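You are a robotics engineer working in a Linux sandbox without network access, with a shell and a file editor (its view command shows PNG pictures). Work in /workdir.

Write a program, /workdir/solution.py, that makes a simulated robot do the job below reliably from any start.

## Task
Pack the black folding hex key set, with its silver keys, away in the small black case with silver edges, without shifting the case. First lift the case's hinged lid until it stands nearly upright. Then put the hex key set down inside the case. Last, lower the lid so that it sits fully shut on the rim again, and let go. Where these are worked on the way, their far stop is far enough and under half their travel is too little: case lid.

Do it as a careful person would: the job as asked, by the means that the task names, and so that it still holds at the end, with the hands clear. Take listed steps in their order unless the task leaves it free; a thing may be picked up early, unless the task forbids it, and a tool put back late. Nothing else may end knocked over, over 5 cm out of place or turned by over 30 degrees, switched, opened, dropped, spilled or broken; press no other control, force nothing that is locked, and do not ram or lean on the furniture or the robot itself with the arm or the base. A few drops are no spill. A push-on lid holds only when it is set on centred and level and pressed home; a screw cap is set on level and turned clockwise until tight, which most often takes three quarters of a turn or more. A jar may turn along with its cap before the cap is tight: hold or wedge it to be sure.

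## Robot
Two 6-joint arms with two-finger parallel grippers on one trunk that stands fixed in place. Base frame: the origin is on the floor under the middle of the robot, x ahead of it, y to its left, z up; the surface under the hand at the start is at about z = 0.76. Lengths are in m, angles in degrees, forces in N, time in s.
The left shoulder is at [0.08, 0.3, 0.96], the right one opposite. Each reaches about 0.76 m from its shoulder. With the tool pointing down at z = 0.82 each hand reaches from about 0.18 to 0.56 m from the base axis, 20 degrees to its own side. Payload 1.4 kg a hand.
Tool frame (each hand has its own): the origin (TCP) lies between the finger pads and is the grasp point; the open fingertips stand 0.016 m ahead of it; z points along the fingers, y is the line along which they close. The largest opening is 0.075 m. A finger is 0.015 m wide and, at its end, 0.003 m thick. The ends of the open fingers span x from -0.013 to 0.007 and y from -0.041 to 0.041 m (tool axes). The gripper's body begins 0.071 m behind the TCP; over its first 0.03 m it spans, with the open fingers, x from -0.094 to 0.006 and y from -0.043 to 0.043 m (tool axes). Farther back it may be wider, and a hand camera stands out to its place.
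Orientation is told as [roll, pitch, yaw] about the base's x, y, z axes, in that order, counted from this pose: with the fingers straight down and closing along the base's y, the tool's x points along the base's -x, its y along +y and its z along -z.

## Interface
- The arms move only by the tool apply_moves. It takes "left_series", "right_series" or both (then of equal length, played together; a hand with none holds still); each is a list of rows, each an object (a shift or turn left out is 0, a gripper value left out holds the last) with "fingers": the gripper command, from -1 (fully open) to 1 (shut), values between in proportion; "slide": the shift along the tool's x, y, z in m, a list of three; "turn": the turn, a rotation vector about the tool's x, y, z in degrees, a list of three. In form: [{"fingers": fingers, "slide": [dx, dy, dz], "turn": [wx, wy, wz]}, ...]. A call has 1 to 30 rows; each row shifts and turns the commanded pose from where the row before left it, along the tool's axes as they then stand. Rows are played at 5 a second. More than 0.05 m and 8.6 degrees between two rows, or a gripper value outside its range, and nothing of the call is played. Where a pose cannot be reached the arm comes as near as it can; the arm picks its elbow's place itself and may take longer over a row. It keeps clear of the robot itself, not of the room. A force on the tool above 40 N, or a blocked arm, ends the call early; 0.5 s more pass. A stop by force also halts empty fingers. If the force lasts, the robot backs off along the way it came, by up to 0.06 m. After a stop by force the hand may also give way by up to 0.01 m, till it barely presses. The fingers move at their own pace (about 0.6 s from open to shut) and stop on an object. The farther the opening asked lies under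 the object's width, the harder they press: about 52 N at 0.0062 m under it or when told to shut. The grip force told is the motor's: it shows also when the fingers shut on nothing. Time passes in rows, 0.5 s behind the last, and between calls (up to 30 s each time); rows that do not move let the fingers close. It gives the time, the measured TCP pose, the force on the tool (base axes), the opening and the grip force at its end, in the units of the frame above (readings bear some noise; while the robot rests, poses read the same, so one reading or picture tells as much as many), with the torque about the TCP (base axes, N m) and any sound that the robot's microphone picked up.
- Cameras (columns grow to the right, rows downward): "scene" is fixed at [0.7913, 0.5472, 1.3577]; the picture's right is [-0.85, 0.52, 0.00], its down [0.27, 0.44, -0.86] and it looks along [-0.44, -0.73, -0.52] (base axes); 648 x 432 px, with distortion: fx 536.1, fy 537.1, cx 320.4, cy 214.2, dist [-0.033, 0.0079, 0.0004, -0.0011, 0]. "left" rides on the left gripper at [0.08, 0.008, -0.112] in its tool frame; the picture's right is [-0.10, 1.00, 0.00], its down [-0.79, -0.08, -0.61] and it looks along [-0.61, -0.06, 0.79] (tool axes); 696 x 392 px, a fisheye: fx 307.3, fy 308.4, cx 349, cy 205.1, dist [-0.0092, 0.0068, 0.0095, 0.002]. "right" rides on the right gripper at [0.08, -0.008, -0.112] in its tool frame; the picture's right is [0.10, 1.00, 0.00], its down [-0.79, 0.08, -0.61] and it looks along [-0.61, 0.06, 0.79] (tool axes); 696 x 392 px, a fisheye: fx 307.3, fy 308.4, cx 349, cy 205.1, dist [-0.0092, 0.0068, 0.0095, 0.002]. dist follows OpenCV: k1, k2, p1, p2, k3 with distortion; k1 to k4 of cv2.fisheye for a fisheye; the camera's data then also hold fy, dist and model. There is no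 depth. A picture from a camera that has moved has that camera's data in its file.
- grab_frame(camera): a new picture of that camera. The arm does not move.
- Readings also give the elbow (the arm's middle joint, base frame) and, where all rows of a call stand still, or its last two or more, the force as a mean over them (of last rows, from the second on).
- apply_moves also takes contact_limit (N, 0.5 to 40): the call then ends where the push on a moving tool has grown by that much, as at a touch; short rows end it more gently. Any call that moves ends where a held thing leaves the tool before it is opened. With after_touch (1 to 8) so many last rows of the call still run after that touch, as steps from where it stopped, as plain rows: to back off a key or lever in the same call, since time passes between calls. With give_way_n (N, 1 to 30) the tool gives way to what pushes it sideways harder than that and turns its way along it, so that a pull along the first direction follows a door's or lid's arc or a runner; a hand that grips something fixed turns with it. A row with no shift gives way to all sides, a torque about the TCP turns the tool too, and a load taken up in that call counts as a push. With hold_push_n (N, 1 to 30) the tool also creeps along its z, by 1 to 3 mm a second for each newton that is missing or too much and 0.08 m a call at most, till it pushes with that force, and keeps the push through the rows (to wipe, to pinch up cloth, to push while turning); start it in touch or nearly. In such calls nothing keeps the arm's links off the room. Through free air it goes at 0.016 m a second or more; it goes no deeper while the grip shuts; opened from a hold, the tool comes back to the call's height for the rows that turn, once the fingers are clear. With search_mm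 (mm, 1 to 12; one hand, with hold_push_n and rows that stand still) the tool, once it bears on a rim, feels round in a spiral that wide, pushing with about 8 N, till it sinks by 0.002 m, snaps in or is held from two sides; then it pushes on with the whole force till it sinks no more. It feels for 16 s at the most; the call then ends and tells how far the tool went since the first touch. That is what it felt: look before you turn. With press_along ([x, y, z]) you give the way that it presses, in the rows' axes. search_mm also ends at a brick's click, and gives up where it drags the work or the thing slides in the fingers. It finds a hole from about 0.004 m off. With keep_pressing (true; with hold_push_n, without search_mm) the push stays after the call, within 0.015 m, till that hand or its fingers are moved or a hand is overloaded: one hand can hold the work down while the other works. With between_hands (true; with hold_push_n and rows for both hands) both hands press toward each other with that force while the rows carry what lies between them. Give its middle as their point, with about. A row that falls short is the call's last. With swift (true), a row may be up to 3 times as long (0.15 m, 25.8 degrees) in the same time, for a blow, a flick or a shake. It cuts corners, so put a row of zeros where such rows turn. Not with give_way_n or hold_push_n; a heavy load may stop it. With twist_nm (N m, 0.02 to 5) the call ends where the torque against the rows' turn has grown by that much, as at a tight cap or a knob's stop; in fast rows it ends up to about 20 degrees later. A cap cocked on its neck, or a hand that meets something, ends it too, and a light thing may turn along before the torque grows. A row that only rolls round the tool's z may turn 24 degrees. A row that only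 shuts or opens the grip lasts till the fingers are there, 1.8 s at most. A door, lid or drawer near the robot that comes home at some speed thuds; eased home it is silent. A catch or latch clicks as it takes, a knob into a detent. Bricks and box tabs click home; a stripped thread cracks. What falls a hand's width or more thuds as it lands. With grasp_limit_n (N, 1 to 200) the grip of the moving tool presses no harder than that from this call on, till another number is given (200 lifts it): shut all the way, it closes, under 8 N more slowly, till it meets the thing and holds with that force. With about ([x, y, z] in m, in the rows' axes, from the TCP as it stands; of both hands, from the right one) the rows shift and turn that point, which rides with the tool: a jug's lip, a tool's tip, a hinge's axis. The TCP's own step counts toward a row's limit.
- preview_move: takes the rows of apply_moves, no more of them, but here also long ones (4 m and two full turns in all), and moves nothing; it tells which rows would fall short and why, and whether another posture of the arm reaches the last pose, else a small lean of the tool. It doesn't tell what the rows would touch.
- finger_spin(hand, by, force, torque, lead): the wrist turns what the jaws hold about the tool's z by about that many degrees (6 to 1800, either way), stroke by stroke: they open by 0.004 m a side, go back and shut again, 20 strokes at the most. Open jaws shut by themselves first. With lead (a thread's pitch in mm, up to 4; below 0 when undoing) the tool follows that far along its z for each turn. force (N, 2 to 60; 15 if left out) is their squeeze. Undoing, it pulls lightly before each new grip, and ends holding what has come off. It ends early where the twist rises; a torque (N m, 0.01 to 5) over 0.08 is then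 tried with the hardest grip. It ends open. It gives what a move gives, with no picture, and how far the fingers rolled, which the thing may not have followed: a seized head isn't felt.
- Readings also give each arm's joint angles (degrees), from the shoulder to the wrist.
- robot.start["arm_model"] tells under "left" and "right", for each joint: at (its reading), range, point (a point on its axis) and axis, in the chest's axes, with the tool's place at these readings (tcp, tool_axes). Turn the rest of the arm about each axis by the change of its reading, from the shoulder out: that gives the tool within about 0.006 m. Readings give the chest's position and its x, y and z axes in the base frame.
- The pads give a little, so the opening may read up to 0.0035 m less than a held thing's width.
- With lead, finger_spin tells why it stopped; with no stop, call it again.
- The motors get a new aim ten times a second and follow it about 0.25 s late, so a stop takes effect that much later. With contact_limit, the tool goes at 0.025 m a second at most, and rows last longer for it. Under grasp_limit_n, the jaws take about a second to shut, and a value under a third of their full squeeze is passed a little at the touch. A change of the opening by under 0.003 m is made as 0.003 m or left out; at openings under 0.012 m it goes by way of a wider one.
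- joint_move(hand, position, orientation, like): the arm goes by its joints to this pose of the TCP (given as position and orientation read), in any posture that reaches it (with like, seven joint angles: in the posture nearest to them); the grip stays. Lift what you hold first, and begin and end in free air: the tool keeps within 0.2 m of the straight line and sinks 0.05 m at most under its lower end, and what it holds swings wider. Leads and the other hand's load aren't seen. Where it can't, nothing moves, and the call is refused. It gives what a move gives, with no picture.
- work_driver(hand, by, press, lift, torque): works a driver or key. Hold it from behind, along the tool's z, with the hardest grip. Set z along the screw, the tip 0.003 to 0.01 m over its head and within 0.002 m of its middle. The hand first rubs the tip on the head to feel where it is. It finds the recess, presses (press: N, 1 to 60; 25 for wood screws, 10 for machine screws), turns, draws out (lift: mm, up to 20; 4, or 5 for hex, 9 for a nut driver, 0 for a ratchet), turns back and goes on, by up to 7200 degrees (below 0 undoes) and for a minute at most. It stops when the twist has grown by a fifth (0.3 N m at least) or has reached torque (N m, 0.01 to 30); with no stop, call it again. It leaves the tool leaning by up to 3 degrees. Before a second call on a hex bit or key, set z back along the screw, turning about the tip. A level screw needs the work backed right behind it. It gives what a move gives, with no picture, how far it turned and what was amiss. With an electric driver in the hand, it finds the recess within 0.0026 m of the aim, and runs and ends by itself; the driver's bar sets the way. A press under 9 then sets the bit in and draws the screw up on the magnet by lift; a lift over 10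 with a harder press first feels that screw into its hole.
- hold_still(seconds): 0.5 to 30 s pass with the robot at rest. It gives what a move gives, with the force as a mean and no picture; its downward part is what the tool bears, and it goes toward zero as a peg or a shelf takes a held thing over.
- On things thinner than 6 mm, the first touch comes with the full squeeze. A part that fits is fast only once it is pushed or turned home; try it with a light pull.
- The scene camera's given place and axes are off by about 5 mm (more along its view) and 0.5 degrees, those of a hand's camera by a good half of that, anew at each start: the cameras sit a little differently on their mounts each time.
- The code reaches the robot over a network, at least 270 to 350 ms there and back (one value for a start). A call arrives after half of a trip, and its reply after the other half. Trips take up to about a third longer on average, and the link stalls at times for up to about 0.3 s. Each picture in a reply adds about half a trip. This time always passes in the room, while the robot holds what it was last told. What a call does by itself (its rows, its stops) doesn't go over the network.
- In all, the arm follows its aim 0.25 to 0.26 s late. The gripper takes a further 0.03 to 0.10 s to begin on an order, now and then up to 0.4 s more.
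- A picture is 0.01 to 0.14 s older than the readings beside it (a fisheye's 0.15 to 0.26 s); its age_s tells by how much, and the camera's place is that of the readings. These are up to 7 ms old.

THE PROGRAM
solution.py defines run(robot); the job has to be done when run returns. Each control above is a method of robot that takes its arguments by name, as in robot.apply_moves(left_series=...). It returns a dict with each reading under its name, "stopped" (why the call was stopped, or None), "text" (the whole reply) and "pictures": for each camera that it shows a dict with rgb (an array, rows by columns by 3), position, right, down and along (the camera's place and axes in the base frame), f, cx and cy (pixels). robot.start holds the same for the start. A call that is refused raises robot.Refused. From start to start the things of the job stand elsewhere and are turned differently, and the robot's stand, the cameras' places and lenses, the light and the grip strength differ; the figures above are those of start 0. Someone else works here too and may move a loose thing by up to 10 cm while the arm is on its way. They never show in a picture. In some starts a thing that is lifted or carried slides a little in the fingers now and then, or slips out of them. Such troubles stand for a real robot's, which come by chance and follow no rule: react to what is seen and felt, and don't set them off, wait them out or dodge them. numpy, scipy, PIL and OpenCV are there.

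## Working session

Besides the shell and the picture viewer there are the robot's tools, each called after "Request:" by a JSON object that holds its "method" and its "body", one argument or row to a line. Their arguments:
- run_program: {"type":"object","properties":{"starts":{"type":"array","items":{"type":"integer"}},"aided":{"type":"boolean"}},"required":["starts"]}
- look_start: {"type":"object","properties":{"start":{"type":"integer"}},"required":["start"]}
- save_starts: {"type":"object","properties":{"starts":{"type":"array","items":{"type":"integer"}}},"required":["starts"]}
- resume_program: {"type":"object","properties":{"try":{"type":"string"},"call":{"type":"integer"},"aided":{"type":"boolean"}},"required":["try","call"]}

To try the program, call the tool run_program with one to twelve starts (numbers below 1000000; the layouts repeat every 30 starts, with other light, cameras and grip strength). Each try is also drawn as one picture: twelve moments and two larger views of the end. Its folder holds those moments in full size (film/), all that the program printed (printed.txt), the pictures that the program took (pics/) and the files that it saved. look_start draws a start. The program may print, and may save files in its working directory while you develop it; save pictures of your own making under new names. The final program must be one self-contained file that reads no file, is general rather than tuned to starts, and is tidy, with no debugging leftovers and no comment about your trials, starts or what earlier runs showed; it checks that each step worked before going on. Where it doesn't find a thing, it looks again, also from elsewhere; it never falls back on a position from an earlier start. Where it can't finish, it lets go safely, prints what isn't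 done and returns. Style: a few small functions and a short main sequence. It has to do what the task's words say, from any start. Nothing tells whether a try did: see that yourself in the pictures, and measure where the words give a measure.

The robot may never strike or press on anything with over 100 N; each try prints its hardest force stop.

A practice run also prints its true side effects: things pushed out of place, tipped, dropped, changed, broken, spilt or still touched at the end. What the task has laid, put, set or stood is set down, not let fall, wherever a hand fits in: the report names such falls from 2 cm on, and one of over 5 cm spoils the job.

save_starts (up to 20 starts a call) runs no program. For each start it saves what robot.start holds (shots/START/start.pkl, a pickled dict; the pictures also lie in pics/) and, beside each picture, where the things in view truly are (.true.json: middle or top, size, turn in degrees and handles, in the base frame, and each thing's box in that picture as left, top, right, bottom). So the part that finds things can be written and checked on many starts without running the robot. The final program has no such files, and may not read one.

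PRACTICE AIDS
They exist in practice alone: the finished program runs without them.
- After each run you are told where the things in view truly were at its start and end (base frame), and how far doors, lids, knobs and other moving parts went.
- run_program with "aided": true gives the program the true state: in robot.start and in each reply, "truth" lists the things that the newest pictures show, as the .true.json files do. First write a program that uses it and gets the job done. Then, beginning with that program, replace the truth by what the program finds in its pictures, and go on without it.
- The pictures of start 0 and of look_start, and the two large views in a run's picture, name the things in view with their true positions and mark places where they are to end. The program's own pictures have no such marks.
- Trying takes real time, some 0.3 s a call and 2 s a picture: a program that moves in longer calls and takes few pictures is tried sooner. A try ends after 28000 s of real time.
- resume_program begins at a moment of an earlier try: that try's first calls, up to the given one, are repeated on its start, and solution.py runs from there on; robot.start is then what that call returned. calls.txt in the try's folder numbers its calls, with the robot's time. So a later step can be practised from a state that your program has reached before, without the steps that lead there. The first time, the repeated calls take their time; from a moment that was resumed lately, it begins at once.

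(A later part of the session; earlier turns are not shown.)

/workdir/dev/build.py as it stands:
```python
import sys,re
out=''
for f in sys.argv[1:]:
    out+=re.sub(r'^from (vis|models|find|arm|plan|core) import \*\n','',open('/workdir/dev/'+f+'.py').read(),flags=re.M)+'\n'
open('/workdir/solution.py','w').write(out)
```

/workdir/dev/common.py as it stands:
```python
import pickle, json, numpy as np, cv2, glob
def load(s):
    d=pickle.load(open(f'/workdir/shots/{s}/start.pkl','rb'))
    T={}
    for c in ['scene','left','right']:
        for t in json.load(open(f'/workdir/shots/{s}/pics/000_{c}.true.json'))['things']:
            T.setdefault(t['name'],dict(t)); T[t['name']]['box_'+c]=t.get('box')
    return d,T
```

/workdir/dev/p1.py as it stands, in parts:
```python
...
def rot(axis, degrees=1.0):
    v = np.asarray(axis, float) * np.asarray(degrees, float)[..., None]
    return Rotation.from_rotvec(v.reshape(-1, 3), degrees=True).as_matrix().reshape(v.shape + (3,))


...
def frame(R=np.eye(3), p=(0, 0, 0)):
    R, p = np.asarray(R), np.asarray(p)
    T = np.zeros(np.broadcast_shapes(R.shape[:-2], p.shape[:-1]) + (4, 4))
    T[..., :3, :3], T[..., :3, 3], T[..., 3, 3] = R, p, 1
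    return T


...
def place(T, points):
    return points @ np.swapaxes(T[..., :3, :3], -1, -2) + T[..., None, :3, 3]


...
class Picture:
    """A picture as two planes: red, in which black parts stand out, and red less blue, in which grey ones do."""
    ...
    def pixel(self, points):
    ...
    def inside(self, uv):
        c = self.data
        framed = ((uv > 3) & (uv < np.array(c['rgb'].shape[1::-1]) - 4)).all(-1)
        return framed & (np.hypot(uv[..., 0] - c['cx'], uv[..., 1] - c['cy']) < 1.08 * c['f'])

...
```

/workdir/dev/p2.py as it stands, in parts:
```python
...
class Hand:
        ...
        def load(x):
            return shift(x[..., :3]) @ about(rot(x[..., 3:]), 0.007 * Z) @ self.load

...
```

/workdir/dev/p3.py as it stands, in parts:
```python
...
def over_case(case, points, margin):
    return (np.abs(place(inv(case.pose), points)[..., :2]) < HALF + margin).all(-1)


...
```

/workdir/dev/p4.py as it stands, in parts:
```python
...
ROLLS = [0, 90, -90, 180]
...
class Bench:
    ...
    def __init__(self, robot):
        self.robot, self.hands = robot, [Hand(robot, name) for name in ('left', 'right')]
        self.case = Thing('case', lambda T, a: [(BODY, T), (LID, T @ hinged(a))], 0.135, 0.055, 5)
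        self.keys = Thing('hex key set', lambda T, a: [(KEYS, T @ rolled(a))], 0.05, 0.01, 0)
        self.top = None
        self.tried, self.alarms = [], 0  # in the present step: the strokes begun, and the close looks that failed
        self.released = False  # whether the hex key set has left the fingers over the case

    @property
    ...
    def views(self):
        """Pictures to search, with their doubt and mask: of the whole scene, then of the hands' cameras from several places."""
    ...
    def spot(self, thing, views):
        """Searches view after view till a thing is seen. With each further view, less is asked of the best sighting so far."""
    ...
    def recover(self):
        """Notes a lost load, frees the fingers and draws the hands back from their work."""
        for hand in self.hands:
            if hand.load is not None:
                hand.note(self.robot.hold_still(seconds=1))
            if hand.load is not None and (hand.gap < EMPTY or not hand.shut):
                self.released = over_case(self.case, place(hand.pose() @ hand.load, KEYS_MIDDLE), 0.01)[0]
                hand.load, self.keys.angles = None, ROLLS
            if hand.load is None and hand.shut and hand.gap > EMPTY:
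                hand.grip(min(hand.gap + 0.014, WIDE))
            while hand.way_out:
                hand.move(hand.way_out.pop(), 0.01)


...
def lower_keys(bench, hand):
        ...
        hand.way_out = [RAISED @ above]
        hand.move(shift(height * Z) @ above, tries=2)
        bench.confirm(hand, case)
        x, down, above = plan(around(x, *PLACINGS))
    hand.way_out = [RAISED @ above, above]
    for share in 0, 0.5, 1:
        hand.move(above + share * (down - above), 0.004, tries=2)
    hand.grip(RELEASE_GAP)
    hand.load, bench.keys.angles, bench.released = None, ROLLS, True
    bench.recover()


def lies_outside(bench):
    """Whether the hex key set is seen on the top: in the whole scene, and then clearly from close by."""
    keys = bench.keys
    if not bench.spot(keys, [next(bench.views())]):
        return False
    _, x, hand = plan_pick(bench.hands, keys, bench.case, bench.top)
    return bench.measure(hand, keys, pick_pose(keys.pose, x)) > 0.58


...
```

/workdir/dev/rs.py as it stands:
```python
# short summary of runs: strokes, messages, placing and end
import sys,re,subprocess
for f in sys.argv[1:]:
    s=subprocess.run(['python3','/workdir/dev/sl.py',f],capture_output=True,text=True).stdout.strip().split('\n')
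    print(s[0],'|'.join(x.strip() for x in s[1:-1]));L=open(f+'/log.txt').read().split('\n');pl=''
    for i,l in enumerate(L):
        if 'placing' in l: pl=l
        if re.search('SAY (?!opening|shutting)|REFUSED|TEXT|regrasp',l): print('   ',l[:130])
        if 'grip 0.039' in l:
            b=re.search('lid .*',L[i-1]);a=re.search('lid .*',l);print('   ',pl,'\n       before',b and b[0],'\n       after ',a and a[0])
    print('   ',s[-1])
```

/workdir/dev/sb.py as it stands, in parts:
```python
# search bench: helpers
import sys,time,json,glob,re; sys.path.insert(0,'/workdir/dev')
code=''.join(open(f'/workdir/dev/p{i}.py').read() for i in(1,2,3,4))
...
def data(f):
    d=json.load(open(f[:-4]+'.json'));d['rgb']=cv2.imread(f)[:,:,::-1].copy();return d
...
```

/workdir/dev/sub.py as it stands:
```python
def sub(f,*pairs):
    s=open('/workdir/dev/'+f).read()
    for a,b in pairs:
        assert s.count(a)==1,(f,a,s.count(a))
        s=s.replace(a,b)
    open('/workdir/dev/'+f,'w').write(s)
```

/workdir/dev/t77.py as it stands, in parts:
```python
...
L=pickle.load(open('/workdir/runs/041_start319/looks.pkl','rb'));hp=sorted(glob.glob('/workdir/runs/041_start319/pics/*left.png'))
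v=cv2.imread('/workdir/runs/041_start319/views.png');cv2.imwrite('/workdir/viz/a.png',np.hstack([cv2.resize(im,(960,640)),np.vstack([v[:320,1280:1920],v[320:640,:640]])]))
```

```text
truly, at the end (base frame, m): case lid middle [0.503, -0.212, 0.861], turned to -0.0 degrees (shut 0.0, open 88.0); folding hex key set middle [0.51, -0.226, 0.78], turned 38.0 degrees; instrument case middle [0.503, -0.212, 0.805], turned -140.0 degrees; printed wedge middle [0.312, -0.24, 0.764], turned -135.0 degrees; mode switch middle [0.455, -0.421, 0.823], slid to 0.0 (shut 0.0, open 0.016); cycle key middle [0.482, -0.392, 0.82], slid to -0.0 (shut 0.0, open 0.003); close key middle [0.506, -0.368, 0.82], slid to -0.0 (shut 0.0, open 0.003); open key middle [0.529, -0.345, 0.82], slid to -0.0 (shut 0.0, open 0.003); driver power switch middle [0.485, -0.451, 0.823], slid to 0.0 (shut 0.0, open 0.016); claw driver middle [0.502, -0.403, 0.788], turned -135.0 degrees; thinnest hex key middle [0.528, -0.226, 0.789], turned to 13.1 degrees (shut 0.0, open 180.0); thin hex key middle [0.525, -0.228, 0.785], turned to 11.5 degrees (shut 0.0, open 180.0); thick hex key middle [0.522, -0.229, 0.78], turned to 7.4 degrees (shut 0.0, open 180.0); thickest hex key middle [0.517, -0.229, 0.773], turned to 0.0 degrees (shut 0.0, open 180.0); steel base plate middle [0.354, -0.527, 0.766], turned -135.0 degrees
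truly, parts that move: case lid turns from 0 (shut) to 88 (open) degrees: -0 at the start, -0 to 86.3 on the way, -0 at the end; cycle key slides from 0 (shut) to 3 (open) mm: -0 at the start, -0 to -0 on the way, -0 at the end; close key slides from 0 (shut) to 3 (open) mm: -0 at the start, -0 to -0 on the way, -0 at the end; mode switch slides from 0 (shut) to 16 (open) mm: 0 at the start, 0 to 0 on the way, 0 at the end; open key slides from 0 (shut) to 3 (open) mm: -0 at the start, -0 to -0 on the way, -0 at the end; driver power switch slides from 0 (shut) to 16 (open) mm: 0 at the start, 0 to 0 on the way, 0 at the end; thickest hex key turns from 0 (shut) to 180 (open) degrees: 3.8 at the start, 0 to 3.8 on the way, 0 at the end; thick hex key turns from 0 (shut) to 180 (open) degrees: 9 at the start, 7.4 to 9 on the way, 7.4 at the end

start 367: the program ran to its end; ended at 379 s after 184 calls; force stops 0; side effects: none; picture: runs/043_start367/film.png
truly, at the start (base frame, m): case lid middle [0.672, 0.057, 0.861], turned to -0.0 degrees (shut 0.0, open 88.0); folding hex key set middle [0.46, 0.1, 0.77], turned -162.0 degrees; instrument case middle [0.672, 0.057, 0.805], turned -54.0 degrees; mode switch middle [0.42, -0.315, 0.823], slid to 0.0 (shut 0.0, open 0.016); cycle key middle [0.447, -0.286, 0.82], slid to -0.0 (shut 0.0, open 0.003); driver power switch middle [0.45, -0.345, 0.823], slid to 0.0 (shut 0.0, open 0.016); close key middle [0.47, -0.262, 0.82], slid to -0.0 (shut 0.0, open 0.003); claw driver middle [0.467, -0.297, 0.788], turned -135.0 degrees; open key middle [0.494, -0.239, 0.82], slid to -0.0 (shut 0.0, open 0.003); steel base plate middle [0.319, -0.421, 0.766], turned -135.0 degrees; thickest hex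 key middle [0.454, 0.106, 0.779], turned to 3.8 degrees (shut 0.0, open 180.0); thick hex key middle [0.452, 0.099, 0.781], turned to 9.0 degrees (shut 0.0, open 180.0); wooden test cylinder middle [0.619, -0.343, 0.815], turned -135.0 degrees; thin hex key middle [0.45, 0.093, 0.782], turned to 13.0 degrees (shut 0.0, open 180.0); printed wedge middle [0.276, -0.134, 0.764], turned -135.0 degrees; thinnest hex key middle [0.448, 0.087, 0.782], turned to 17.0 degrees (shut 0.0, open 180.0)
truly, at the end (base frame, m): case lid middle [0.673, 0.059, 0.861], turned to -0.0 degrees (shut 0.0, open 88.0); instrument case middle [0.674, 0.059, 0.805], turned -54.0 degrees; mode switch middle [0.42, -0.315, 0.823], slid to 0.0 (shut 0.0, open 0.016); cycle key middle [0.447, -0.286, 0.82], slid to -0.0 (shut 0.0, open 0.003); driver power switch middle [0.45, -0.345, 0.823], slid to 0.0 (shut 0.0, open 0.016); close key middle [0.47, -0.262, 0.82], slid to -0.0 (shut 0.0, open 0.003); open key middle [0.494, -0.239, 0.82], slid to -0.0 (shut 0.0, open 0.003); claw driver middle [0.467, -0.297, 0.788], turned -135.0 degrees; steel base plate middle [0.319, -0.421, 0.766], turned -135.0 degrees; printed wedge middle [0.276, -0.134, 0.764], turned -135.0 degrees; plain carton middle [0.378, -0.658, 1.02], turned -107.0 degrees; supply carton middle [0.388, -0.654, 0.894], turned -107.0 degrees; wooden test cylinder middle [0.619, -0.343, 0.815], turned -135.0 degrees; flat mailer middle [0.403, -0.576, 0.781], turned -107.0 degrees; driver mains cord middle [0.667, -0.416, 0.917]
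truly, parts that move: case lid turns from 0 (shut) to 88 (open) degrees: -0 at the start, -0 to 88 on the way, -0 at the end; mode switch slides from 0 (shut) to 16 (open) mm: 0 at the start, 0 to 0 on the way, 0 at the end; cycle key slides from 0 (shut) to 3 (open) mm: -0 at the start, -0 to -0 on the way, -0 at the end; driver power switch slides from 0 (shut) to 16 (open) mm: 0 at the start, 0 to 0 on the way, 0 at the end; close key slides from 0 (shut) to 3 (open) mm: -0 at the start, -0 to -0 on the way, -0 at the end; open key slides from 0 (shut) to 3 (open) mm: -0 at the start, -0 to -0 on the way, -0 at the end; thickest hex key turns from 0 (shut) to 180 (open) degrees: 3.8 at the start, -0 to 3.8 on the way, -0 at the end; thick hex key turns from 0 (shut) to 180 (open) degrees: 9 at the start, 6.7 to 9 on the way, 6.7 at the end

start 368: the program ran to its end; ended at 363 s after 175 calls; force stops 0; side effects: none; picture: runs/043_start368/film.png
truly, at the start (base frame, m): case lid middle [0.728, 0.059, 0.861], turned to -0.0 degrees (shut 0.0, open 88.0); folding hex key set middle [0.554, -0.016, 0.77], turned 95.0 degrees; instrument case middle [0.728, 0.059, 0.805], turned 93.0 degrees; cycle key middle [0.482, -0.392, 0.82], slid to -0.0 (shut 0.0, open 0.003); mode switch middle [0.455, -0.421, 0.823], slid to 0.0 (shut 0.0, open 0.016); open key middle [0.529, -0.345, 0.82], slid to -0.0 (shut 0.0, open 0.003); printed wedge middle [0.312, -0.24, 0.764], turned -135.0 degrees; claw driver middle [0.502, -0.403, 0.788], turned -135.0 degrees; driver power switch middle [0.485, -0.451, 0.823], slid to 0.0 (shut 0.0, open 0.016); steel base plate middle [0.354, -0.527, 0.766], turned -135.0 degrees; wooden test cylinder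 middle [0.654, -0.449, 0.815], turned -135.0 degrees; thinnest hex key middle [0.544, -0.002, 0.782], turned to 17.0 degrees (shut 0.0, open 180.0); thin hex key middle [0.549, -0.005, 0.782], turned to 13.0 degrees (shut 0.0, open 180.0); thick hex key middle [0.555, -0.008, 0.781], turned to 9.0 degrees (shut 0.0, open 180.0); thickest hex key middle [0.561, -0.011, 0.779], turned to 3.8 degrees (shut 0.0, open 180.0); driver mains cord middle [0.702, -0.522, 0.917]
truly, at the end (base frame, m): case lid middle [0.719, 0.062, 0.861], turned to -0.0 degrees (shut 0.0, open 88.0); instrument case middle [0.719, 0.062, 0.805], turned 91.0 degrees; printed wedge middle [0.312, -0.24, 0.764], turned -135.0 degrees; mode switch middle [0.455, -0.421, 0.823], slid to 0.0 (shut 0.0, open 0.016); cycle key middle [0.482, -0.392, 0.82], slid to -0.0 (shut 0.0, open 0.003); close key middle [0.506, -0.368, 0.82], slid to -0.0 (shut 0.0, open 0.003); driver power switch middle [0.485, -0.451, 0.823], slid to 0.0 (shut 0.0, open 0.016); open key middle [0.529, -0.345, 0.82], slid to -0.0 (shut 0.0, open 0.003); claw driver middle [0.502, -0.403, 0.788], turned -135.0 degrees; steel base plate middle [0.354, -0.527, 0.766], turned -135.0 degrees
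truly, parts that move: case lid turns from 0 (shut) to 88 (open) degrees: -0 at the start, -0 to 88 on the way, -0 at the end; cycle key slides from 0 (shut) to 3 (open) mm: -0 at the start, -0 to -0 on the way, -0 at the end; mode switch slides from 0 (shut) to 16 (open) mm: 0 at the start, 0 to 0 on the way, 0 at the end; open key slides from 0 (shut) to 3 (open) mm: -0 at the start, -0 to -0 on the way, -0 at the end; driver power switch slides from 0 (shut) to 16 (open) mm: 0 at the start, 0 to 0 on the way, 0 at the end; thinnest hex key turns from 0 (shut) to 180 (open) degrees: 17 at the start, 16.9 to 17 on the way, 16.9 at the end; thin hex key turns from 0 (shut) to 180 (open) degrees: 13 at the start, 12.8 to 13 on the way, 12.8 at the end; thick hex key turns from 0 (shut) to 180 (open) degrees: 9 at the start, 8.2 to 9 on the way, 8.2 at the end

start 370: the program ran to its end; ended at 383 s after 191 calls; force stops 0; side effects: none; picture: runs/043_start370/film.png
truly, at the start (base frame, m): case lid middle [0.606, -0.124, 0.861], turned to -0.0 degrees (shut 0.0, open 88.0); folding hex key set middle [0.474, -0.072, 0.77], turned -57.0 degrees; instrument case middle [0.606, -0.124, 0.805], turned 71.0 degrees; cycle key middle [0.518, -0.356, 0.82], slid to -0.0 (shut 0.0, open 0.003); close key middle [0.541, -0.333, 0.82], slid to -0.0 (shut 0.0, open 0.003); printed wedge middle [0.347, -0.204, 0.764], turned -135.0 degrees; open key middle [0.564, -0.31, 0.82], slid to -0.0 (shut 0.0, open 0.003); claw driver middle [0.537, -0.368, 0.788], turned -135.0 degrees; steel base plate middle [0.39, -0.491, 0.766], turned -135.0 degrees; thickest hex key middle [0.47, -0.079, 0.779], turned to 3.8 degrees (shut 0.0, open 180.0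); thick hex key middle [0.477, -0.079, 0.781], turned to 9.0 degrees (shut 0.0, open 180.0); thin hex key middle [0.484, -0.079, 0.782], turned to 13.0 degrees (shut 0.0, open 180.0); thinnest hex key middle [0.489, -0.08, 0.782], turned to 17.0 degrees (shut 0.0, open 180.0); wooden test cylinder middle [0.689, -0.414, 0.815], turned -135.0 degrees; flat mailer middle [0.474, -0.647, 0.781], turned -107.0 degrees; socket middle [0.619, 0.011, 0.774], turned -135.0 degrees
truly, at the end (base frame, m): case lid middle [0.601, -0.125, 0.861], turned to -0.0 degrees (shut 0.0, open 88.0); folding hex key set middle [0.604, -0.128, 0.775], turned 67.0 degrees; instrument case middle [0.601, -0.124, 0.805], turned 69.0 degrees; mode switch middle [0.491, -0.386, 0.823], slid to 0.0 (shut 0.0, open 0.016); printed wedge middle [0.347, -0.204, 0.764], turned -135.0 degrees; cycle key middle [0.518, -0.356, 0.82], slid to -0.0 (shut 0.0, open 0.003); close key middle [0.541, -0.333, 0.82], slid to -0.0 (shut 0.0, open 0.003); driver power switch middle [0.52, -0.416, 0.823], slid to 0.0 (shut 0.0, open 0.016); open key middle [0.564, -0.31, 0.82], slid to -0.0 (shut 0.0, open 0.003); steel base plate middle [0.39, -0.491, 0.766], turned -135.0 degrees; claw driver middle [0.537, -0.368, 0.788], turned -135.0 degrees
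truly, parts that move: case lid turns from 0 (shut) to 88 (open) degrees: -0 at the start, -0 to 88 on the way, -0 at the end; cycle key slides from 0 (shut) to 3 (open) mm: -0 at the start, -0 to -0 on the way, -0 at the end; close key slides from 0 (shut) to 3 (open) mm: -0 at the start, -0 to -0 on the way, -0 at the end; open key slides from 0 (shut) to 3 (open) mm: -0 at the start, -0 to -0 on the way, -0 at the end; thickest hex key turns from 0 (shut) to 180 (open) degrees: 3.8 at the start, 0 to 3.8 on the way, -0 at the end; thick hex key turns from 0 (shut) to 180 (open) degrees: 9 at the start, 6.4 to 9 on the way, 6.4 at the end; thin hex key turns from 0 (shut) to 180 (open) degrees: 13 at the start, 12.3 to 13 on the way, 12.3 at the end; thinnest hex key turns from 0 (shut) to 180 (open) degrees: 17 at the start, 16.6 to 17 on the way, 16.6 at the end

start 371: the program ran to its end; ended at 393 s after 194 calls; force stops 0; side effects: none; picture: runs/043_start371/film.png
truly, at the start (base frame, m): case lid middle [0.708, 0.055, 0.861], turned to -0.0 degrees (shut 0.0, open 88.0); folding hex key set middle [0.53, 0.107, 0.77], turned -9.0 degrees; instrument case middle [0.708, 0.054, 0.805], turned -146.0 degrees; mode switch middle [0.455, -0.351, 0.823], slid to 0.0 (shut 0.0, open 0.016); cycle key middle [0.482, -0.321, 0.82], slid to -0.0 (shut 0.0, open 0.003); close key middle [0.506, -0.298, 0.82], slid to -0.0 (shut 0.0, open 0.003); driver power switch middle [0.485, -0.38, 0.823], slid to 0.0 (shut 0.0, open 0.016); claw driver middle [0.502, -0.332, 0.788], turned -135.0 degrees; open key middle [0.529, -0.274, 0.82], slid to -0.0 (shut 0.0, open 0.003); printed wedge middle [0.312, -0.169, 0.764], turned -135.0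 degrees; steel base plate middle [0.354, -0.456, 0.766], turned -135.0 degrees; thinnest hex key middle [0.546, 0.113, 0.782], turned to 17.0 degrees (shut 0.0, open 180.0); thin hex key middle [0.541, 0.11, 0.782], turned to 13.0 degrees (shut 0.0, open 180.0); thick hex key middle [0.537, 0.105, 0.781], turned to 9.0 degrees (shut 0.0, open 180.0); thickest hex key middle [0.532, 0.099, 0.779], turned to 3.8 degrees (shut 0.0, open 180.0); wooden test cylinder middle [0.654, -0.378, 0.815], turned -135.0 degrees
truly, at the end (base frame, m): case lid middle [0.709, 0.052, 0.861], turned to -0.0 degrees (shut 0.0, open 88.0); folding hex key set middle [0.727, 0.048, 0.775], turned 34.0 degrees; instrument case middle [0.709, 0.052, 0.805], turned -147.0 degrees; mode switch middle [0.455, -0.351, 0.823], slid to 0.0 (shut 0.0, open 0.016); cycle key middle [0.482, -0.321, 0.82], slid to -0.0 (shut 0.0, open 0.003); driver power switch middle [0.485, -0.38, 0.823], slid to 0.0 (shut 0.0, open 0.016); close key middle [0.506, -0.298, 0.82], slid to -0.0 (shut 0.0, open 0.003); printed wedge middle [0.312, -0.169, 0.764], turned -135.0 degrees; open key middle [0.529, -0.274, 0.82], slid to -0.0 (shut 0.0, open 0.003); steel base plate middle [0.354, -0.456, 0.766], turned -135.0 degrees; claw driver middle [0.502, -0.332, 0.788], turned -135.0 degrees; plain carton middle [0.413, -0.694, 1.02], turned -107.0 degrees; wooden test cylinder middle [0.654, -0.378, 0.815], turned -135.0 degrees; supply carton middle [0.423, -0.689, 0.894], turned -107.0 degrees; flat mailer middle [0.439, -0.612, 0.781], turned -107.0 degrees
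truly, parts that move: case lid turns from 0 (shut) to 88 (open) degrees: -0 at the start, -0 to 88 on the way, -0 at the end; mode switch slides from 0 (shut) to 16 (open) mm: 0 at the start, 0 to 0 on the way, 0 at the end; cycle key slides from 0 (shut) to 3 (open) mm: -0 at the start, -0 to -0 on the way, -0 at the end; close key slides from 0 (shut) to 3 (open) mm: -0 at the start, -0 to -0 on the way, -0 at the end; driver power switch slides from 0 (shut) to 16 (open) mm: 0 at the start, 0 to 0 on the way, 0 at the end; open key slides from 0 (shut) to 3 (open) mm: -0 at the start, -0 to -0 on the way, -0 at the end; thinnest hex key turns from 0 (shut) to 180 (open) degrees: 17 at the start, 16.6 to 17 on the way, 16.6 at the end; thin hex key turns from 0 (shut) to 180 (open) degrees: 13 at the start, 12.3 to 13 on the way, 12.3 at the end

start 372: the program ran to its end; ended at 344 s after 170 calls; force stops 0; side effects: none; picture: runs/043_start372/film.png
truly, at the start (base frame, m): case lid middle [0.392, -0.253, 0.861], turned to -0.0 degrees (shut 0.0, open 88.0); folding hex key set middle [0.381, -0.124, 0.77], turned -163.0 degrees; instrument case middle [0.392, -0.253, 0.805], turned -135.0 degrees; mode switch middle [0.42, -0.386, 0.823], slid to 0.0 (shut 0.0, open 0.016); printed wedge middle [0.276, -0.204, 0.764], turned -135.0 degrees; cycle key middle [0.447, -0.356, 0.82], slid to -0.0 (shut 0.0, open 0.003); close key middle [0.47, -0.333, 0.82], slid to -0.0 (shut 0.0, open 0.003); driver power switch middle [0.45, -0.416, 0.823], slid to 0.0 (shut 0.0, open 0.016); claw driver middle [0.467, -0.368, 0.788], turned -135.0 degrees; open key middle [0.494, -0.31, 0.82], slid to -0.0 (shut 0.0, open 0.003); thinnest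 hex key middle [0.37, -0.137, 0.782], turned to 17.0 degrees (shut 0.0, open 180.0); thin hex key middle [0.372, -0.131, 0.782], turned to 13.0 degrees (shut 0.0, open 180.0); thick hex key middle [0.374, -0.125, 0.781], turned to 9.0 degrees (shut 0.0, open 180.0); thickest hex key middle [0.375, -0.118, 0.779], turned to 3.8 degrees (shut 0.0, open 180.0); steel base plate middle [0.319, -0.491, 0.766], turned -135.0 degrees; wooden test cylinder middle [0.619, -0.414, 0.815], turned -135.0 degrees
truly, at the end (base frame, m): case lid middle [0.393, -0.255, 0.861], turned to -0.0 degrees (shut 0.0, open 88.0); folding hex key set middle [0.405, -0.251, 0.775], turned -135.0 degrees; instrument case middle [0.393, -0.256, 0.805], turned -136.0 degrees; mode switch middle [0.42, -0.386, 0.823], slid to 0.0 (shut 0.0, open 0.016); cycle key middle [0.447, -0.356, 0.82], slid to -0.0 (shut 0.0, open 0.003); thinnest hex key middle [0.4, -0.267, 0.787], turned to 16.7 degrees (shut 0.0, open 180.0); thin hex key middle [0.4, -0.261, 0.787], turned to 12.4 degrees (shut 0.0, open 180.0); thick hex key middle [0.399, -0.255, 0.785], turned to 7.2 degrees (shut 0.0, open 180.0); close key middle [0.47, -0.333, 0.82], slid to -0.0 (shut 0.0, open 0.003); thickest hex key middle [0.397, -0.248, 0.782], turned to -0.0 degrees (shut 0.0, open 180.0); driver power switch middle [0.45, -0.416, 0.823], slid to 0.0 (shut 0.0, open 0.016); open key middle [0.494, -0.31, 0.82], slid to -0.0 (shut 0.0, open 0.003); printed wedge middle [0.276, -0.204, 0.764], turned -135.0 degrees; claw driver middle [0.467, -0.368, 0.788], turned -135.0 degrees; steel base plate middle [0.319, -0.491, 0.766], turned -135.0 degrees; wooden test cylinder middle [0.619, -0.414, 0.815], turned -135.0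 degrees
truly, parts that move: case lid turns from 0 (shut) to 88 (open) degrees: -0 at the start, -0 to 88 on the way, -0 at the end; mode switch slides from 0 (shut) to 16 (open) mm: 0 at the start, 0 to 0 on the way, 0 at the end; cycle key slides from 0 (shut) to 3 (open) mm: -0 at the start, -0 to -0 on the way, -0 at the end; close key slides from 0 (shut) to 3 (open) mm: -0 at the start, -0 to -0 on the way, -0 at the end; driver power switch slides from 0 (shut) to 16 (open) mm: 0 at the start, 0 to 0 on the way, 0 at the end; open key slides from 0 (shut) to 3 (open) mm: -0 at the start, -0 to -0 on the way, -0 at the end; thinnest hex key turns from 0 (shut) to 180 (open) degrees: 17 at the start, 16.7 to 17 on the way, 16.7 at the end; thin hex key turns from 0 (shut) to 180 (open) degrees: 13 at the start, 12.4 to 13 on the way, 12.4 at the end
```

```bash
cd /workdir; python3 dev/rs.py runs/043* | grep -v 'placing\|before' | cut -c1-260
cat > dev/t82.py <<'EOF'
import sys;sys.path.insert(0,'/workdir/dev')
from sb import *
import pickle
ims=[]
for f in sorted(glob.glob('/workdir/runs/04[3-9]*/inside.pkl')):
    r=pickle.load(open(f,'rb'));pic=Picture(r['data']);pic.pose=r['pose'];C=frame(rot(Z,r['case'][1]),r['case'][0])
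    m=pic.pixel(place(C,np.array([[0,0,0.06]])))[0];S=1.6;size=330
    M=np.array([[S,0,size/2-m[0]*S],[0,S,size/2-m[1]*S]])
    im=cv2.warpAffine(pic.data['rgb'][:,:,::-1].copy(),M,(size,size),flags=cv2.INTER_CUBIC);im=(255*(im/255.)**0.6).astype(np.uint8)
    cv2.putText(im,f.split('/')[-2],(4,14),0,0.5,(255,255,0),1);ims.append(im)
while len(ims)%4: ims.append(ims[0]*0)
cv2.imwrite('/workdir/viz/a.png',np.vstack([np.hstack(ims[i:i+4]) for i in range(0,len(ims),4)]))
EOF
python3 dev/t82.py
```

```text
== runs/043_start360 9 pinch l p50 s-0.2 g47 -0->28 d[1. 6.] y-2 z0 [the held thing left the tool]|33 lift l p15 s0.0 g86 28->88 d[0. 0.] y0 z0|129 push r p26 s0.4 g-3 88->-0 d[ 1. -1.] y1 z0
       after  lid 88 case [2.1 4.9 0.0] y-1 hex [10.5 5.1 15.0] y-5 t0
    [169] end lid -0 case [7.1 4.2 0.0] y2 hex [10.8 4.6 15.0] y-5 t0
== runs/043_start361 12 pinch r p-23 s0.0 g47 -0->46 d[1. 1.] y0 z0|41 lift l p12 s0.0 g86 46->88 d[0. 0.] y0 z0|129 push r p57 s0.0 g-3 88->-0 d[0. 0.] y0 z2
    [7] SAY finding the things: the hex key set stands the other way round
    [92] REFUSED joint_move it found no way there; nothing moved
       after  lid 88 case [-0.7 0.7 0.0] y-1 hex [7.0 3.0 16.0] y4 t1
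    [168] end lid -0 case [0.0 0.0 0.0] y1 hex [7.8 3.4 15.0] y4 t0
== runs/043_start362 9 draw r p-57 s0.3 g86 -0->70 d[0. 3.] y-1 z0 [the held thing left the tool]|40 lift r p4 s0.2 g86 70->88 d[0. 0.] y0 z0|157 push l p38 s-0.0 g-3 88->-0 d[0. 0.] y0 z0
    [86] SAY putting the hex key set in: stopped in row 6 (right hand): the held thing left the tool; the commanded pose is now the me
       after  lid 88 case [0.1 2.8 0.0] y-1 hex [-3.0 -9.8 20.0] y4 t90
    [198] end lid -0 case [0.1 2.8 0.0] y-1 hex [-3.0 -9.8 20.0] y4 t90
== runs/043_start363 12 pinch r p50 s0.0 g47 -0->45 d[-0. -1.] y1 z0|42 lift r p13 s-0.0 g86 45->88 d[0. 0.] y0 z0|127 pinch r p50 s-0.0 g38 88->34 d[ 2. -2.] y0 z0|161 push r p70 s0.0 g-3 34->-0 d[0. 0.] y0 z0
    [7] SAY finding the things: the hex key set stands the other way round
       after  lid 88 case [-0.0 -1.0 0.0] y1 hex [-1.9 5.0 15.0] y172 t0
    [193] end lid -0 case [2.0 -3.0 0.0] y1 hex [-1.9 5.0 15.0] y172 t0
== runs/043_start364 9 pinch l p50 s-0.1 g47 -0->43 d[0. 1.] y0 z0|40 lift l p12 s0.1 g86 43->88 d[0. 0.] y0 z0|158 push r p18 s0.3 g-3 88->-0 d[ 2. -1.] y0 z0
    [71] regrasp 7.8 left [-9.3 -36.0 0.7 -5.9 -5.8 -147.1 -223.0 -81.6]
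       after  lid 88 case [-0.4 2.2 0.0] y0 hex [-6.4 5.2 15.0] y-173 t0
    [198] end lid -0 case [1.6 1.2 0.0] y0 hex [-7.8 5.4 15.0] y-172 t0
== runs/043_start365 11 pinch r p-21 s0.0 g47 -0->-0 d[ 60. -27.] y0 z0 [the case was not clearly seen from close]|20 pinch r p-21 s0.0 g47 -0->48 d[-0. -1.] y0 z0|50 lift r p16 s0.1 g86 48->88 d[0. 0.] y0 z0|135 push l p53 s-0.0 g-3 88->-0 d[0. 0.] y0 z0
       after  lid 88 case [58.8 -28.5 0.0] y1 hex [4.4 3.1 15.0] y176 t0
    [175] end lid -0 case [58.8 -28.5 0.0] y1 hex [4.4 3.1 15.0] y176 t0
== runs/043_start366 10 pinch l p50 s-0.1 g47 -0->26 d[1. 2.] y-1 z0 [the held thing left the tool]|32 lift l p7 s0.1 g86 26->85 d[0. 0.] y0 z0|122 push r p40 s0.1 g-3 86->-0 d[0. 0.] y0 z0
       after  lid 86 case [0.7 0.8 0.0] y-1 hex [3.6 15.2 20.0] y178 t90
    [162] end lid -0 case [0.7 0.8 0.0] y-1 hex [3.6 15.2 20.0] y178 t90
== runs/043_start367 9 pinch r p50 s-0.3 g47 -0->2 d[-0.  1.] y0 z0 [the held thing left the tool]|27 pinch r p52 s-0.2 g49 2->47 d[-0.  1.] y0 z0|57 lift r p11 s0.2 g86 47->88 d[0. 0.] y0 z0|143 push l p29 s-0.1 g-3 88->-0 d[0. 0.] y0 z0
       after  lid 88 case [-0.4 2.8 0.0] y0 hex [4.5 7.9 15.0] y175 t0
    [184] end lid -0 case [-0.4 2.8 0.0] y0 hex [3.9 7.1 15.0] y175 t0
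== runs/043_start368 9 draw l p-84 s-0.0 g86 -0->68 d[4. 7.] y-1 z0 [the held thing left the tool]|43 draw l p-70 s0.8 g86 68->88 d[-1.  4.] y-1 z0|134 push l p34 s0.0 g-3 88->-0 d[0. 0.] y0 z0
    [76] regrasp 37.4 left [16.9 35.3 -0.5 -1.5 -1.1 -55.8 -81.2 141.5]
       after  lid 88 case [3.5 8.8 0.0] y-2 hex [-11.9 4.2 20.0] y-11 t90
    [175] end lid -0 case [3.5 8.8 0.0] y-2 hex [-11.9 4.2 20.0] y-11 t90
== runs/043_start370 9 draw r p-50 s0.3 g86 -0->72 d[-1.  3.] y0 z1 [the held thing left the tool]|39 lift r p11 s0.3 g86 72->88 d[0. 0.] y0 z0|150 push r p36 s0.0 g-3 88->-0 d[0. 0.] y-1 z0
    [67] regrasp 17.6 left [-13.3 -34.5 0.5 0.0 -1.2 -27.8 -116.9 -48.4]
    [109] SAY putting the hex key set in: the case was not clearly seen from close by
       after  lid 88 case [-1.3 3.8 0.0] y-1 hex [-2.7 -4.2 16.0] y-2 t1
    [191] end lid -0 case [-1.6 4.7 0.0] y-2 hex [-2.7 -4.2 15.0] y-2 t0
== runs/043_start371 9 pinch l p61 s-0.3 g47 -0->8 d[-0.  1.] y-1 z0 [the held thing left the tool]|29 hook l p19 s0.0 g50 8->32 d[-0.  1.] y-1 z0|62 lift l p13 s0.0 g86 32->88 d[0. 0.] y0 z0|154 push r p14 s0.4 g-3 88->-0 d[ 1. -1.] y1 z0
       after  lid 88 case [-0.5 2.8 0.0] y-2 hex [-13.1 12.9 15.0] y-179 t0
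    [194] end lid -0 case [0.3 2.2 0.0] y-1 hex [-12.9 13.2 15.0] y-179 t0
== runs/043_start372 11 pinch l p51 s-0.0 g47 -0->44 d[1. 3.] y-1 z0|42 lift l p14 s0.3 g86 44->88 d[0. 0.] y0 z0|128 push r p46 s0.1 g-3 88->-0 d[0. 0.] y0 z0
       after  lid 88 case [1.4 2.8 0.0] y-1 hex [-12.1 4.7 16.0] y1 t0
    [170] end lid -0 case [1.4 2.8 0.0] y-1 hex [-12.1 4.7 15.0] y1 t0
```

View /workdir/viz/a.png

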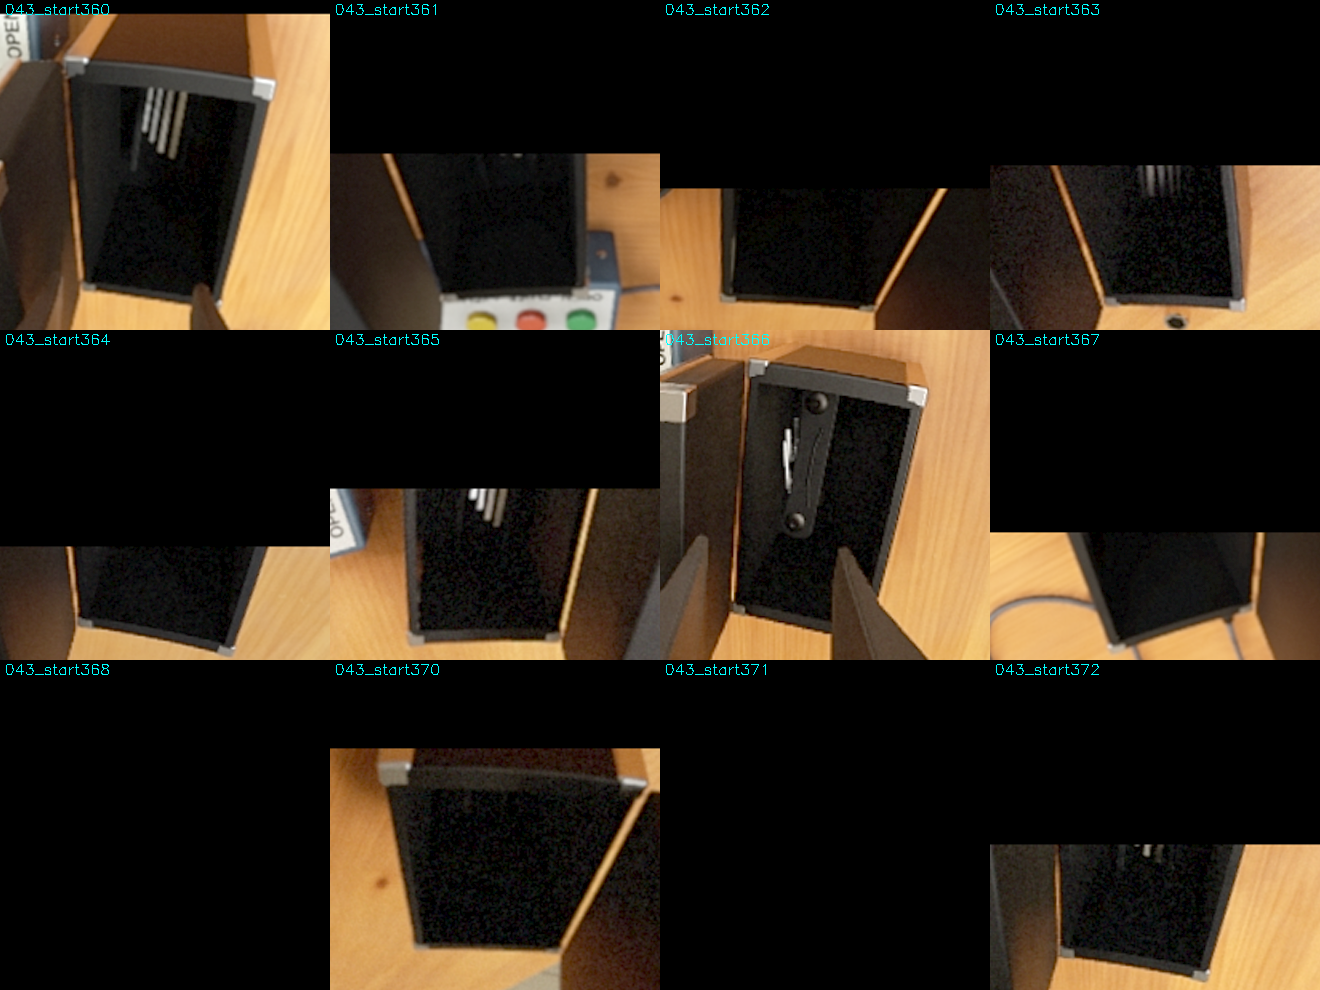

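```bash
cd /workdir/dev; cat > e4.py <<'EOF'
from sub import sub
sub('p4.py',("        self.released = False  # whether the hex key set has left the fingers over the case\n",
"        self.released = self.slipped = False  # whether the hex key set has left the fingers over the case, and whether by mishap\n"),
("                self.released = over_case(","                self.released = self.slipped = over_case("),
("hand.load, bench.keys.angles, bench.released = None, ROLLS, True","hand.load, bench.keys.angles, bench.released, bench.slipped = None, ROLLS, True, False"),
('''    """Whether the hex key set is seen on the top: in the whole scene, and then clearly from close by."""''',
'''    """Whether the hex key set is seen on the top, and then clearly from close by. After a slip it is sought from all places."""'''),
("    if not bench.spot(keys, [next(bench.views())]):","    if not bench.spot(keys, bench.views() if bench.slipped else [next(bench.views())]):"))
EOF
python3 e4.py; cd ..; python3 dev/build.py p1 p2 p3 p4 d1
```

```text
(no output)
```

Request:
{"method": "run_program", "body": {
  "starts": [373,374,375,378,381,382,383,384,385,386,388,389],
  "aided": true
}}

```text
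start 373: the program ran to its end; ended at 306 s after 165 calls; force stops 0; side effects: none; picture: runs/044_start373/film.png
truly, at the start (base frame, m): case lid middle [0.589, -0.03, 0.861], turned to -0.0 degrees (shut 0.0, open 88.0); folding hex key set middle [0.61, 0.122, 0.77], turned -18.0 degrees; instrument case middle [0.589, -0.03, 0.805], turned -30.0 degrees; mode switch middle [0.455, -0.351, 0.823], slid to 0.0 (shut 0.0, open 0.016); cycle key middle [0.482, -0.321, 0.82], slid to -0.0 (shut 0.0, open 0.003); close key middle [0.506, -0.298, 0.82], slid to -0.0 (shut 0.0, open 0.003); claw driver middle [0.502, -0.332, 0.788], turned -135.0 degrees; open key middle [0.529, -0.274, 0.82], slid to -0.0 (shut 0.0, open 0.003); steel base plate middle [0.354, -0.456, 0.766], turned -135.0 degrees; printed wedge middle [0.312, -0.169, 0.764], turned -135.0 degrees; wooden test cylinder middle [0.654, -0.378, 0.815], turned -135.0 degrees; thickest hex key middle [0.611, 0.114, 0.779], turned to 3.8 degrees (shut 0.0, open 180.0); thick hex key middle [0.617, 0.119, 0.781], turned to 9.0 degrees (shut 0.0, open 180.0); thin hex key middle [0.622, 0.122, 0.782], turned to 13.0 degrees (shut 0.0, open 180.0); thinnest hex key middle [0.626, 0.126, 0.782], turned to 17.0 degrees (shut 0.0, open 180.0); flat mailer middle [0.439, -0.612, 0.781], turned -107.0 degrees
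truly, at the end (base frame, m): case lid middle [0.579, -0.027, 0.861], turned to -0.0 degrees (shut 0.0, open 88.0); instrument case middle [0.579, -0.026, 0.805], turned -34.0 degrees; mode switch middle [0.455, -0.351, 0.823], slid to 0.0 (shut 0.0, open 0.016); cycle key middle [0.482, -0.321, 0.82], slid to -0.0 (shut 0.0, open 0.003); driver power switch middle [0.485, -0.38, 0.823], slid to 0.0 (shut 0.0, open 0.016); close key middle [0.506, -0.298, 0.82], slid to -0.0 (shut 0.0, open 0.003); printed wedge middle [0.312, -0.169, 0.764], turned -135.0 degrees; open key middle [0.529, -0.274, 0.82], slid to -0.0 (shut 0.0, open 0.003); steel base plate middle [0.354, -0.456, 0.766], turned -135.0 degrees; claw driver middle [0.502, -0.332, 0.788], turned -135.0 degrees; plain carton middle [0.413, -0.694, 1.02], turned -107.0 degrees
truly, parts that move: case lid turns from 0 (shut) to 88 (open) degrees: -0 at the start, -0 to 88 on the way, -0 at the end; mode switch slides from 0 (shut) to 16 (open) mm: 0 at the start, 0 to 0 on the way, 0 at the end; cycle key slides from 0 (shut) to 3 (open) mm: -0 at the start, -0 to -0 on the way, -0 at the end; close key slides from 0 (shut) to 3 (open) mm: -0 at the start, -0 to -0 on the way, -0 at the end; open key slides from 0 (shut) to 3 (open) mm: -0 at the start, -0 to -0 on the way, -0 at the end; thickest hex key turns from 0 (shut) to 180 (open) degrees: 3.8 at the start, -0 to 3.8 on the way, -0 at the end; thick hex key turns from 0 (shut) to 180 (open) degrees: 9 at the start, 6.8 to 9 on the way, 6.8 at the end; thin hex key turns from 0 (shut) to 180 (open) degrees: 13 at the start, 12.4 to 13 on the way, 12.4 at the end

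start 374: the program ran to its end; ended at 337 s after 167 calls; force stops 0; side effects: none; picture: runs/044_start374/film.png
truly, at the start (base frame, m): case lid middle [0.649, 0.075, 0.861], turned to -0.0 degrees (shut 0.0, open 88.0); folding hex key set middle [0.665, 0.285, 0.77], turned 20.0 degrees; instrument case middle [0.649, 0.075, 0.805], turned -71.0 degrees; mode switch middle [0.42, -0.315, 0.823], slid to 0.0 (shut 0.0, open 0.016); cycle key middle [0.447, -0.286, 0.82], slid to -0.0 (shut 0.0, open 0.003); driver power switch middle [0.45, -0.345, 0.823], slid to 0.0 (shut 0.0, open 0.016); close key middle [0.47, -0.262, 0.82], slid to -0.0 (shut 0.0, open 0.003); claw driver middle [0.467, -0.297, 0.788], turned -135.0 degrees; open key middle [0.494, -0.239, 0.82], slid to -0.0 (shut 0.0, open 0.003); steel base plate middle [0.319, -0.421, 0.766], turned -135.0 degrees; wooden test cylinder middle [0.619, -0.343, 0.815], turned -135.0 degrees; printed wedge middle [0.276, -0.134, 0.764], turned -135.0 degrees; thick hex key middle [0.673, 0.287, 0.781], turned to 9.0 degrees (shut 0.0, open 180.0); thickest hex key middle [0.672, 0.28, 0.779], turned to 3.8 degrees (shut 0.0, open 180.0); flat mailer middle [0.403, -0.576, 0.781], turned -107.0 degrees; thin hex key middle [0.674, 0.293, 0.782], turned to 13.0 degrees (shut 0.0, open 180.0)
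truly, at the end (base frame, m): case lid middle [0.649, 0.076, 0.861], turned to -0.0 degrees (shut 0.0, open 88.0); instrument case middle [0.649, 0.076, 0.805], turned -72.0 degrees; mode switch middle [0.42, -0.315, 0.823], slid to 0.0 (shut 0.0, open 0.016); cycle key middle [0.447, -0.286, 0.82], slid to -0.0 (shut 0.0, open 0.003); driver power switch middle [0.45, -0.345, 0.823], slid to 0.0 (shut 0.0, open 0.016); close key middle [0.47, -0.262, 0.82], slid to -0.0 (shut 0.0, open 0.003); open key middle [0.494, -0.239, 0.82], slid to -0.0 (shut 0.0, open 0.003); steel base plate middle [0.319, -0.421, 0.766], turned -135.0 degrees; claw driver middle [0.467, -0.297, 0.788], turned -135.0 degrees; printed wedge middle [0.276, -0.134, 0.764], turned -135.0 degrees; plain carton middle [0.378, -0.658, 1.02], turned -107.0 degrees; supply carton middle [0.388, -0.654, 0.894], turned -107.0 degrees; flat mailer middle [0.403, -0.576, 0.781], turned -107.0 degrees; wooden test cylinder middle [0.619, -0.343, 0.815], turned -135.0 degrees; driver mains cord middle [0.667, -0.416, 0.917]
truly, parts that move: case lid turns from 0 (shut) to 88 (open) degrees: -0 at the start, -0 to 88 on the way, -0 at the end; mode switch slides from 0 (shut) to 16 (open) mm: 0 at the start, 0 to 0 on the way, 0 at the end; cycle key slides from 0 (shut) to 3 (open) mm: -0 at the start, -0 to -0 on the way, -0 at the end; driver power switch slides from 0 (shut) to 16 (open) mm: 0 at the start, 0 to 0 on the way, 0 at the end; close key slides from 0 (shut) to 3 (open) mm: -0 at the start, -0 to -0 on the way, -0 at the end; open key slides from 0 (shut) to 3 (open) mm: -0 at the start, -0 to -0 on the way, -0 at the end; thick hex key turns from 0 (shut) to 180 (open) degrees: 9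 at the start, 7.5 to 9 on the way, 7.5 at the end; thickest hex key turns from 0 (shut) to 180 (open) degrees: 3.8 at the start, 0 to 3.8 on the way, 0 at the end

start 375: the program ran to its end; ended at 310 s after 168 calls; force stops 0; side effects: none; picture: runs/044_start375/film.png
truly, at the start (base frame, m): case lid middle [0.678, 0.178, 0.861], turned to -0.0 degrees (shut 0.0, open 88.0); folding hex key set middle [0.559, 0.034, 0.77], turned 23.0 degrees; instrument case middle [0.678, 0.177, 0.805], turned 177.0 degrees; mode switch middle [0.455, -0.351, 0.823], slid to 0.0 (shut 0.0, open 0.016); cycle key middle [0.482, -0.321, 0.82], slid to -0.0 (shut 0.0, open 0.003); close key middle [0.506, -0.298, 0.82], slid to -0.0 (shut 0.0, open 0.003); claw driver middle [0.502, -0.332, 0.788], turned -135.0 degrees; open key middle [0.529, -0.274, 0.82], slid to -0.0 (shut 0.0, open 0.003); printed wedge middle [0.312, -0.169, 0.764], turned -135.0 degrees; steel base plate middle [0.354, -0.456, 0.766], turned -135.0 degrees; wooden test cylinder middle [0.654, -0.378, 0.815], turned -135.0 degrees; thinnest hex key middle [0.569, 0.048, 0.782], turned to 17.0 degrees (shut 0.0, open 180.0); thin hex key middle [0.567, 0.042, 0.782], turned to 13.0 degrees (shut 0.0, open 180.0); flat mailer middle [0.439, -0.612, 0.781], turned -107.0 degrees; thick hex key middle [0.566, 0.036, 0.781], turned to 9.0 degrees (shut 0.0, open 180.0); thickest hex key middle [0.565, 0.029, 0.779], turned to 3.8 degrees (shut 0.0, open 180.0)
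truly, at the end (base frame, m): case lid middle [0.677, 0.177, 0.861], turned to -0.0 degrees (shut 0.0, open 88.0); instrument case middle [0.677, 0.176, 0.805], turned 177.0 degrees; mode switch middle [0.455, -0.351, 0.823], slid to 0.0 (shut 0.0, open 0.016); cycle key middle [0.482, -0.321, 0.82], slid to -0.0 (shut 0.0, open 0.003); driver power switch middle [0.485, -0.38, 0.823], slid to 0.0 (shut 0.0, open 0.016); close key middle [0.506, -0.298, 0.82], slid to -0.0 (shut 0.0, open 0.003); printed wedge middle [0.312, -0.169, 0.764], turned -135.0 degrees; open key middle [0.529, -0.274, 0.82], slid to -0.0 (shut 0.0, open 0.003); steel base plate middle [0.354, -0.456, 0.766], turned -135.0 degrees; claw driver middle [0.502, -0.332, 0.788], turned -135.0 degrees; plain carton middle [0.413, -0.694, 1.02], turned -107.0 degrees
truly, parts that move: case lid turns from 0 (shut) to 88 (open) degrees: -0 at the start, -0 to 88 on the way, -0 at the end; mode switch slides from 0 (shut) to 16 (open) mm: 0 at the start, 0 to 0 on the way, 0 at the end; cycle key slides from 0 (shut) to 3 (open) mm: -0 at the start, -0 to -0 on the way, -0 at the end; close key slides from 0 (shut) to 3 (open) mm: -0 at the start, -0 to -0 on the way, -0 at the end; open key slides from 0 (shut) to 3 (open) mm: -0 at the start, -0 to -0 on the way, -0 at the end; thinnest hex key turns from 0 (shut) to 180 (open) degrees: 17 at the start, 16.5 to 17 on the way, 16.5 at the end; thin hex key turns from 0 (shut) to 180 (open) degrees: 13 at the start, 12.1 to 13 on the way, 12.1 at the end; thick hex key turns from 0 (shut) to 180 (open) degrees: 9 at the start, 5.5 to 9 on the way, 5.5 at the end

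start 378: the program ran to its end; ended at 338 s after 163 calls; force stops 0; side effects: none; picture: runs/044_start378/film.png
truly, at the start (base frame, m): case lid middle [0.532, 0.017, 0.861], turned to -0.0 degrees (shut 0.0, open 88.0); folding hex key set middle [0.391, -0.057, 0.77], turned -123.0 degrees; instrument case middle [0.532, 0.017, 0.805], turned 72.0 degrees; cycle key middle [0.412, -0.321, 0.82], slid to -0.0 (shut 0.0, open 0.003); close key middle [0.435, -0.298, 0.82], slid to -0.0 (shut 0.0, open 0.003); mode switch middle [0.385, -0.351, 0.823], slid to 0.0 (shut 0.0, open 0.016); open key middle [0.458, -0.274, 0.82], slid to -0.0 (shut 0.0, open 0.003); driver power switch middle [0.414, -0.38, 0.823], slid to 0.0 (shut 0.0, open 0.016); claw driver middle [0.431, -0.332, 0.788], turned -135.0 degrees; wooden test cylinder middle [0.583, -0.378, 0.815], turned -135.0 degrees; steel base plate middle [0.284, -0.456, 0.766], turned -135.0 degrees; printed wedge middle [0.241, -0.169, 0.764], turned -135.0 degrees; thinnest hex key middle [0.39, -0.074, 0.782], turned to 17.0 degrees (shut 0.0, open 180.0); thin hex key middle [0.389, -0.069, 0.782], turned to 13.0 degrees (shut 0.0, open 180.0); thick hex key middle [0.386, -0.063, 0.781], turned to 9.0 degrees (shut 0.0, open 180.0); thickest hex key middle [0.383, -0.057, 0.779], turned to 3.8 degrees (shut 0.0, open 180.0)
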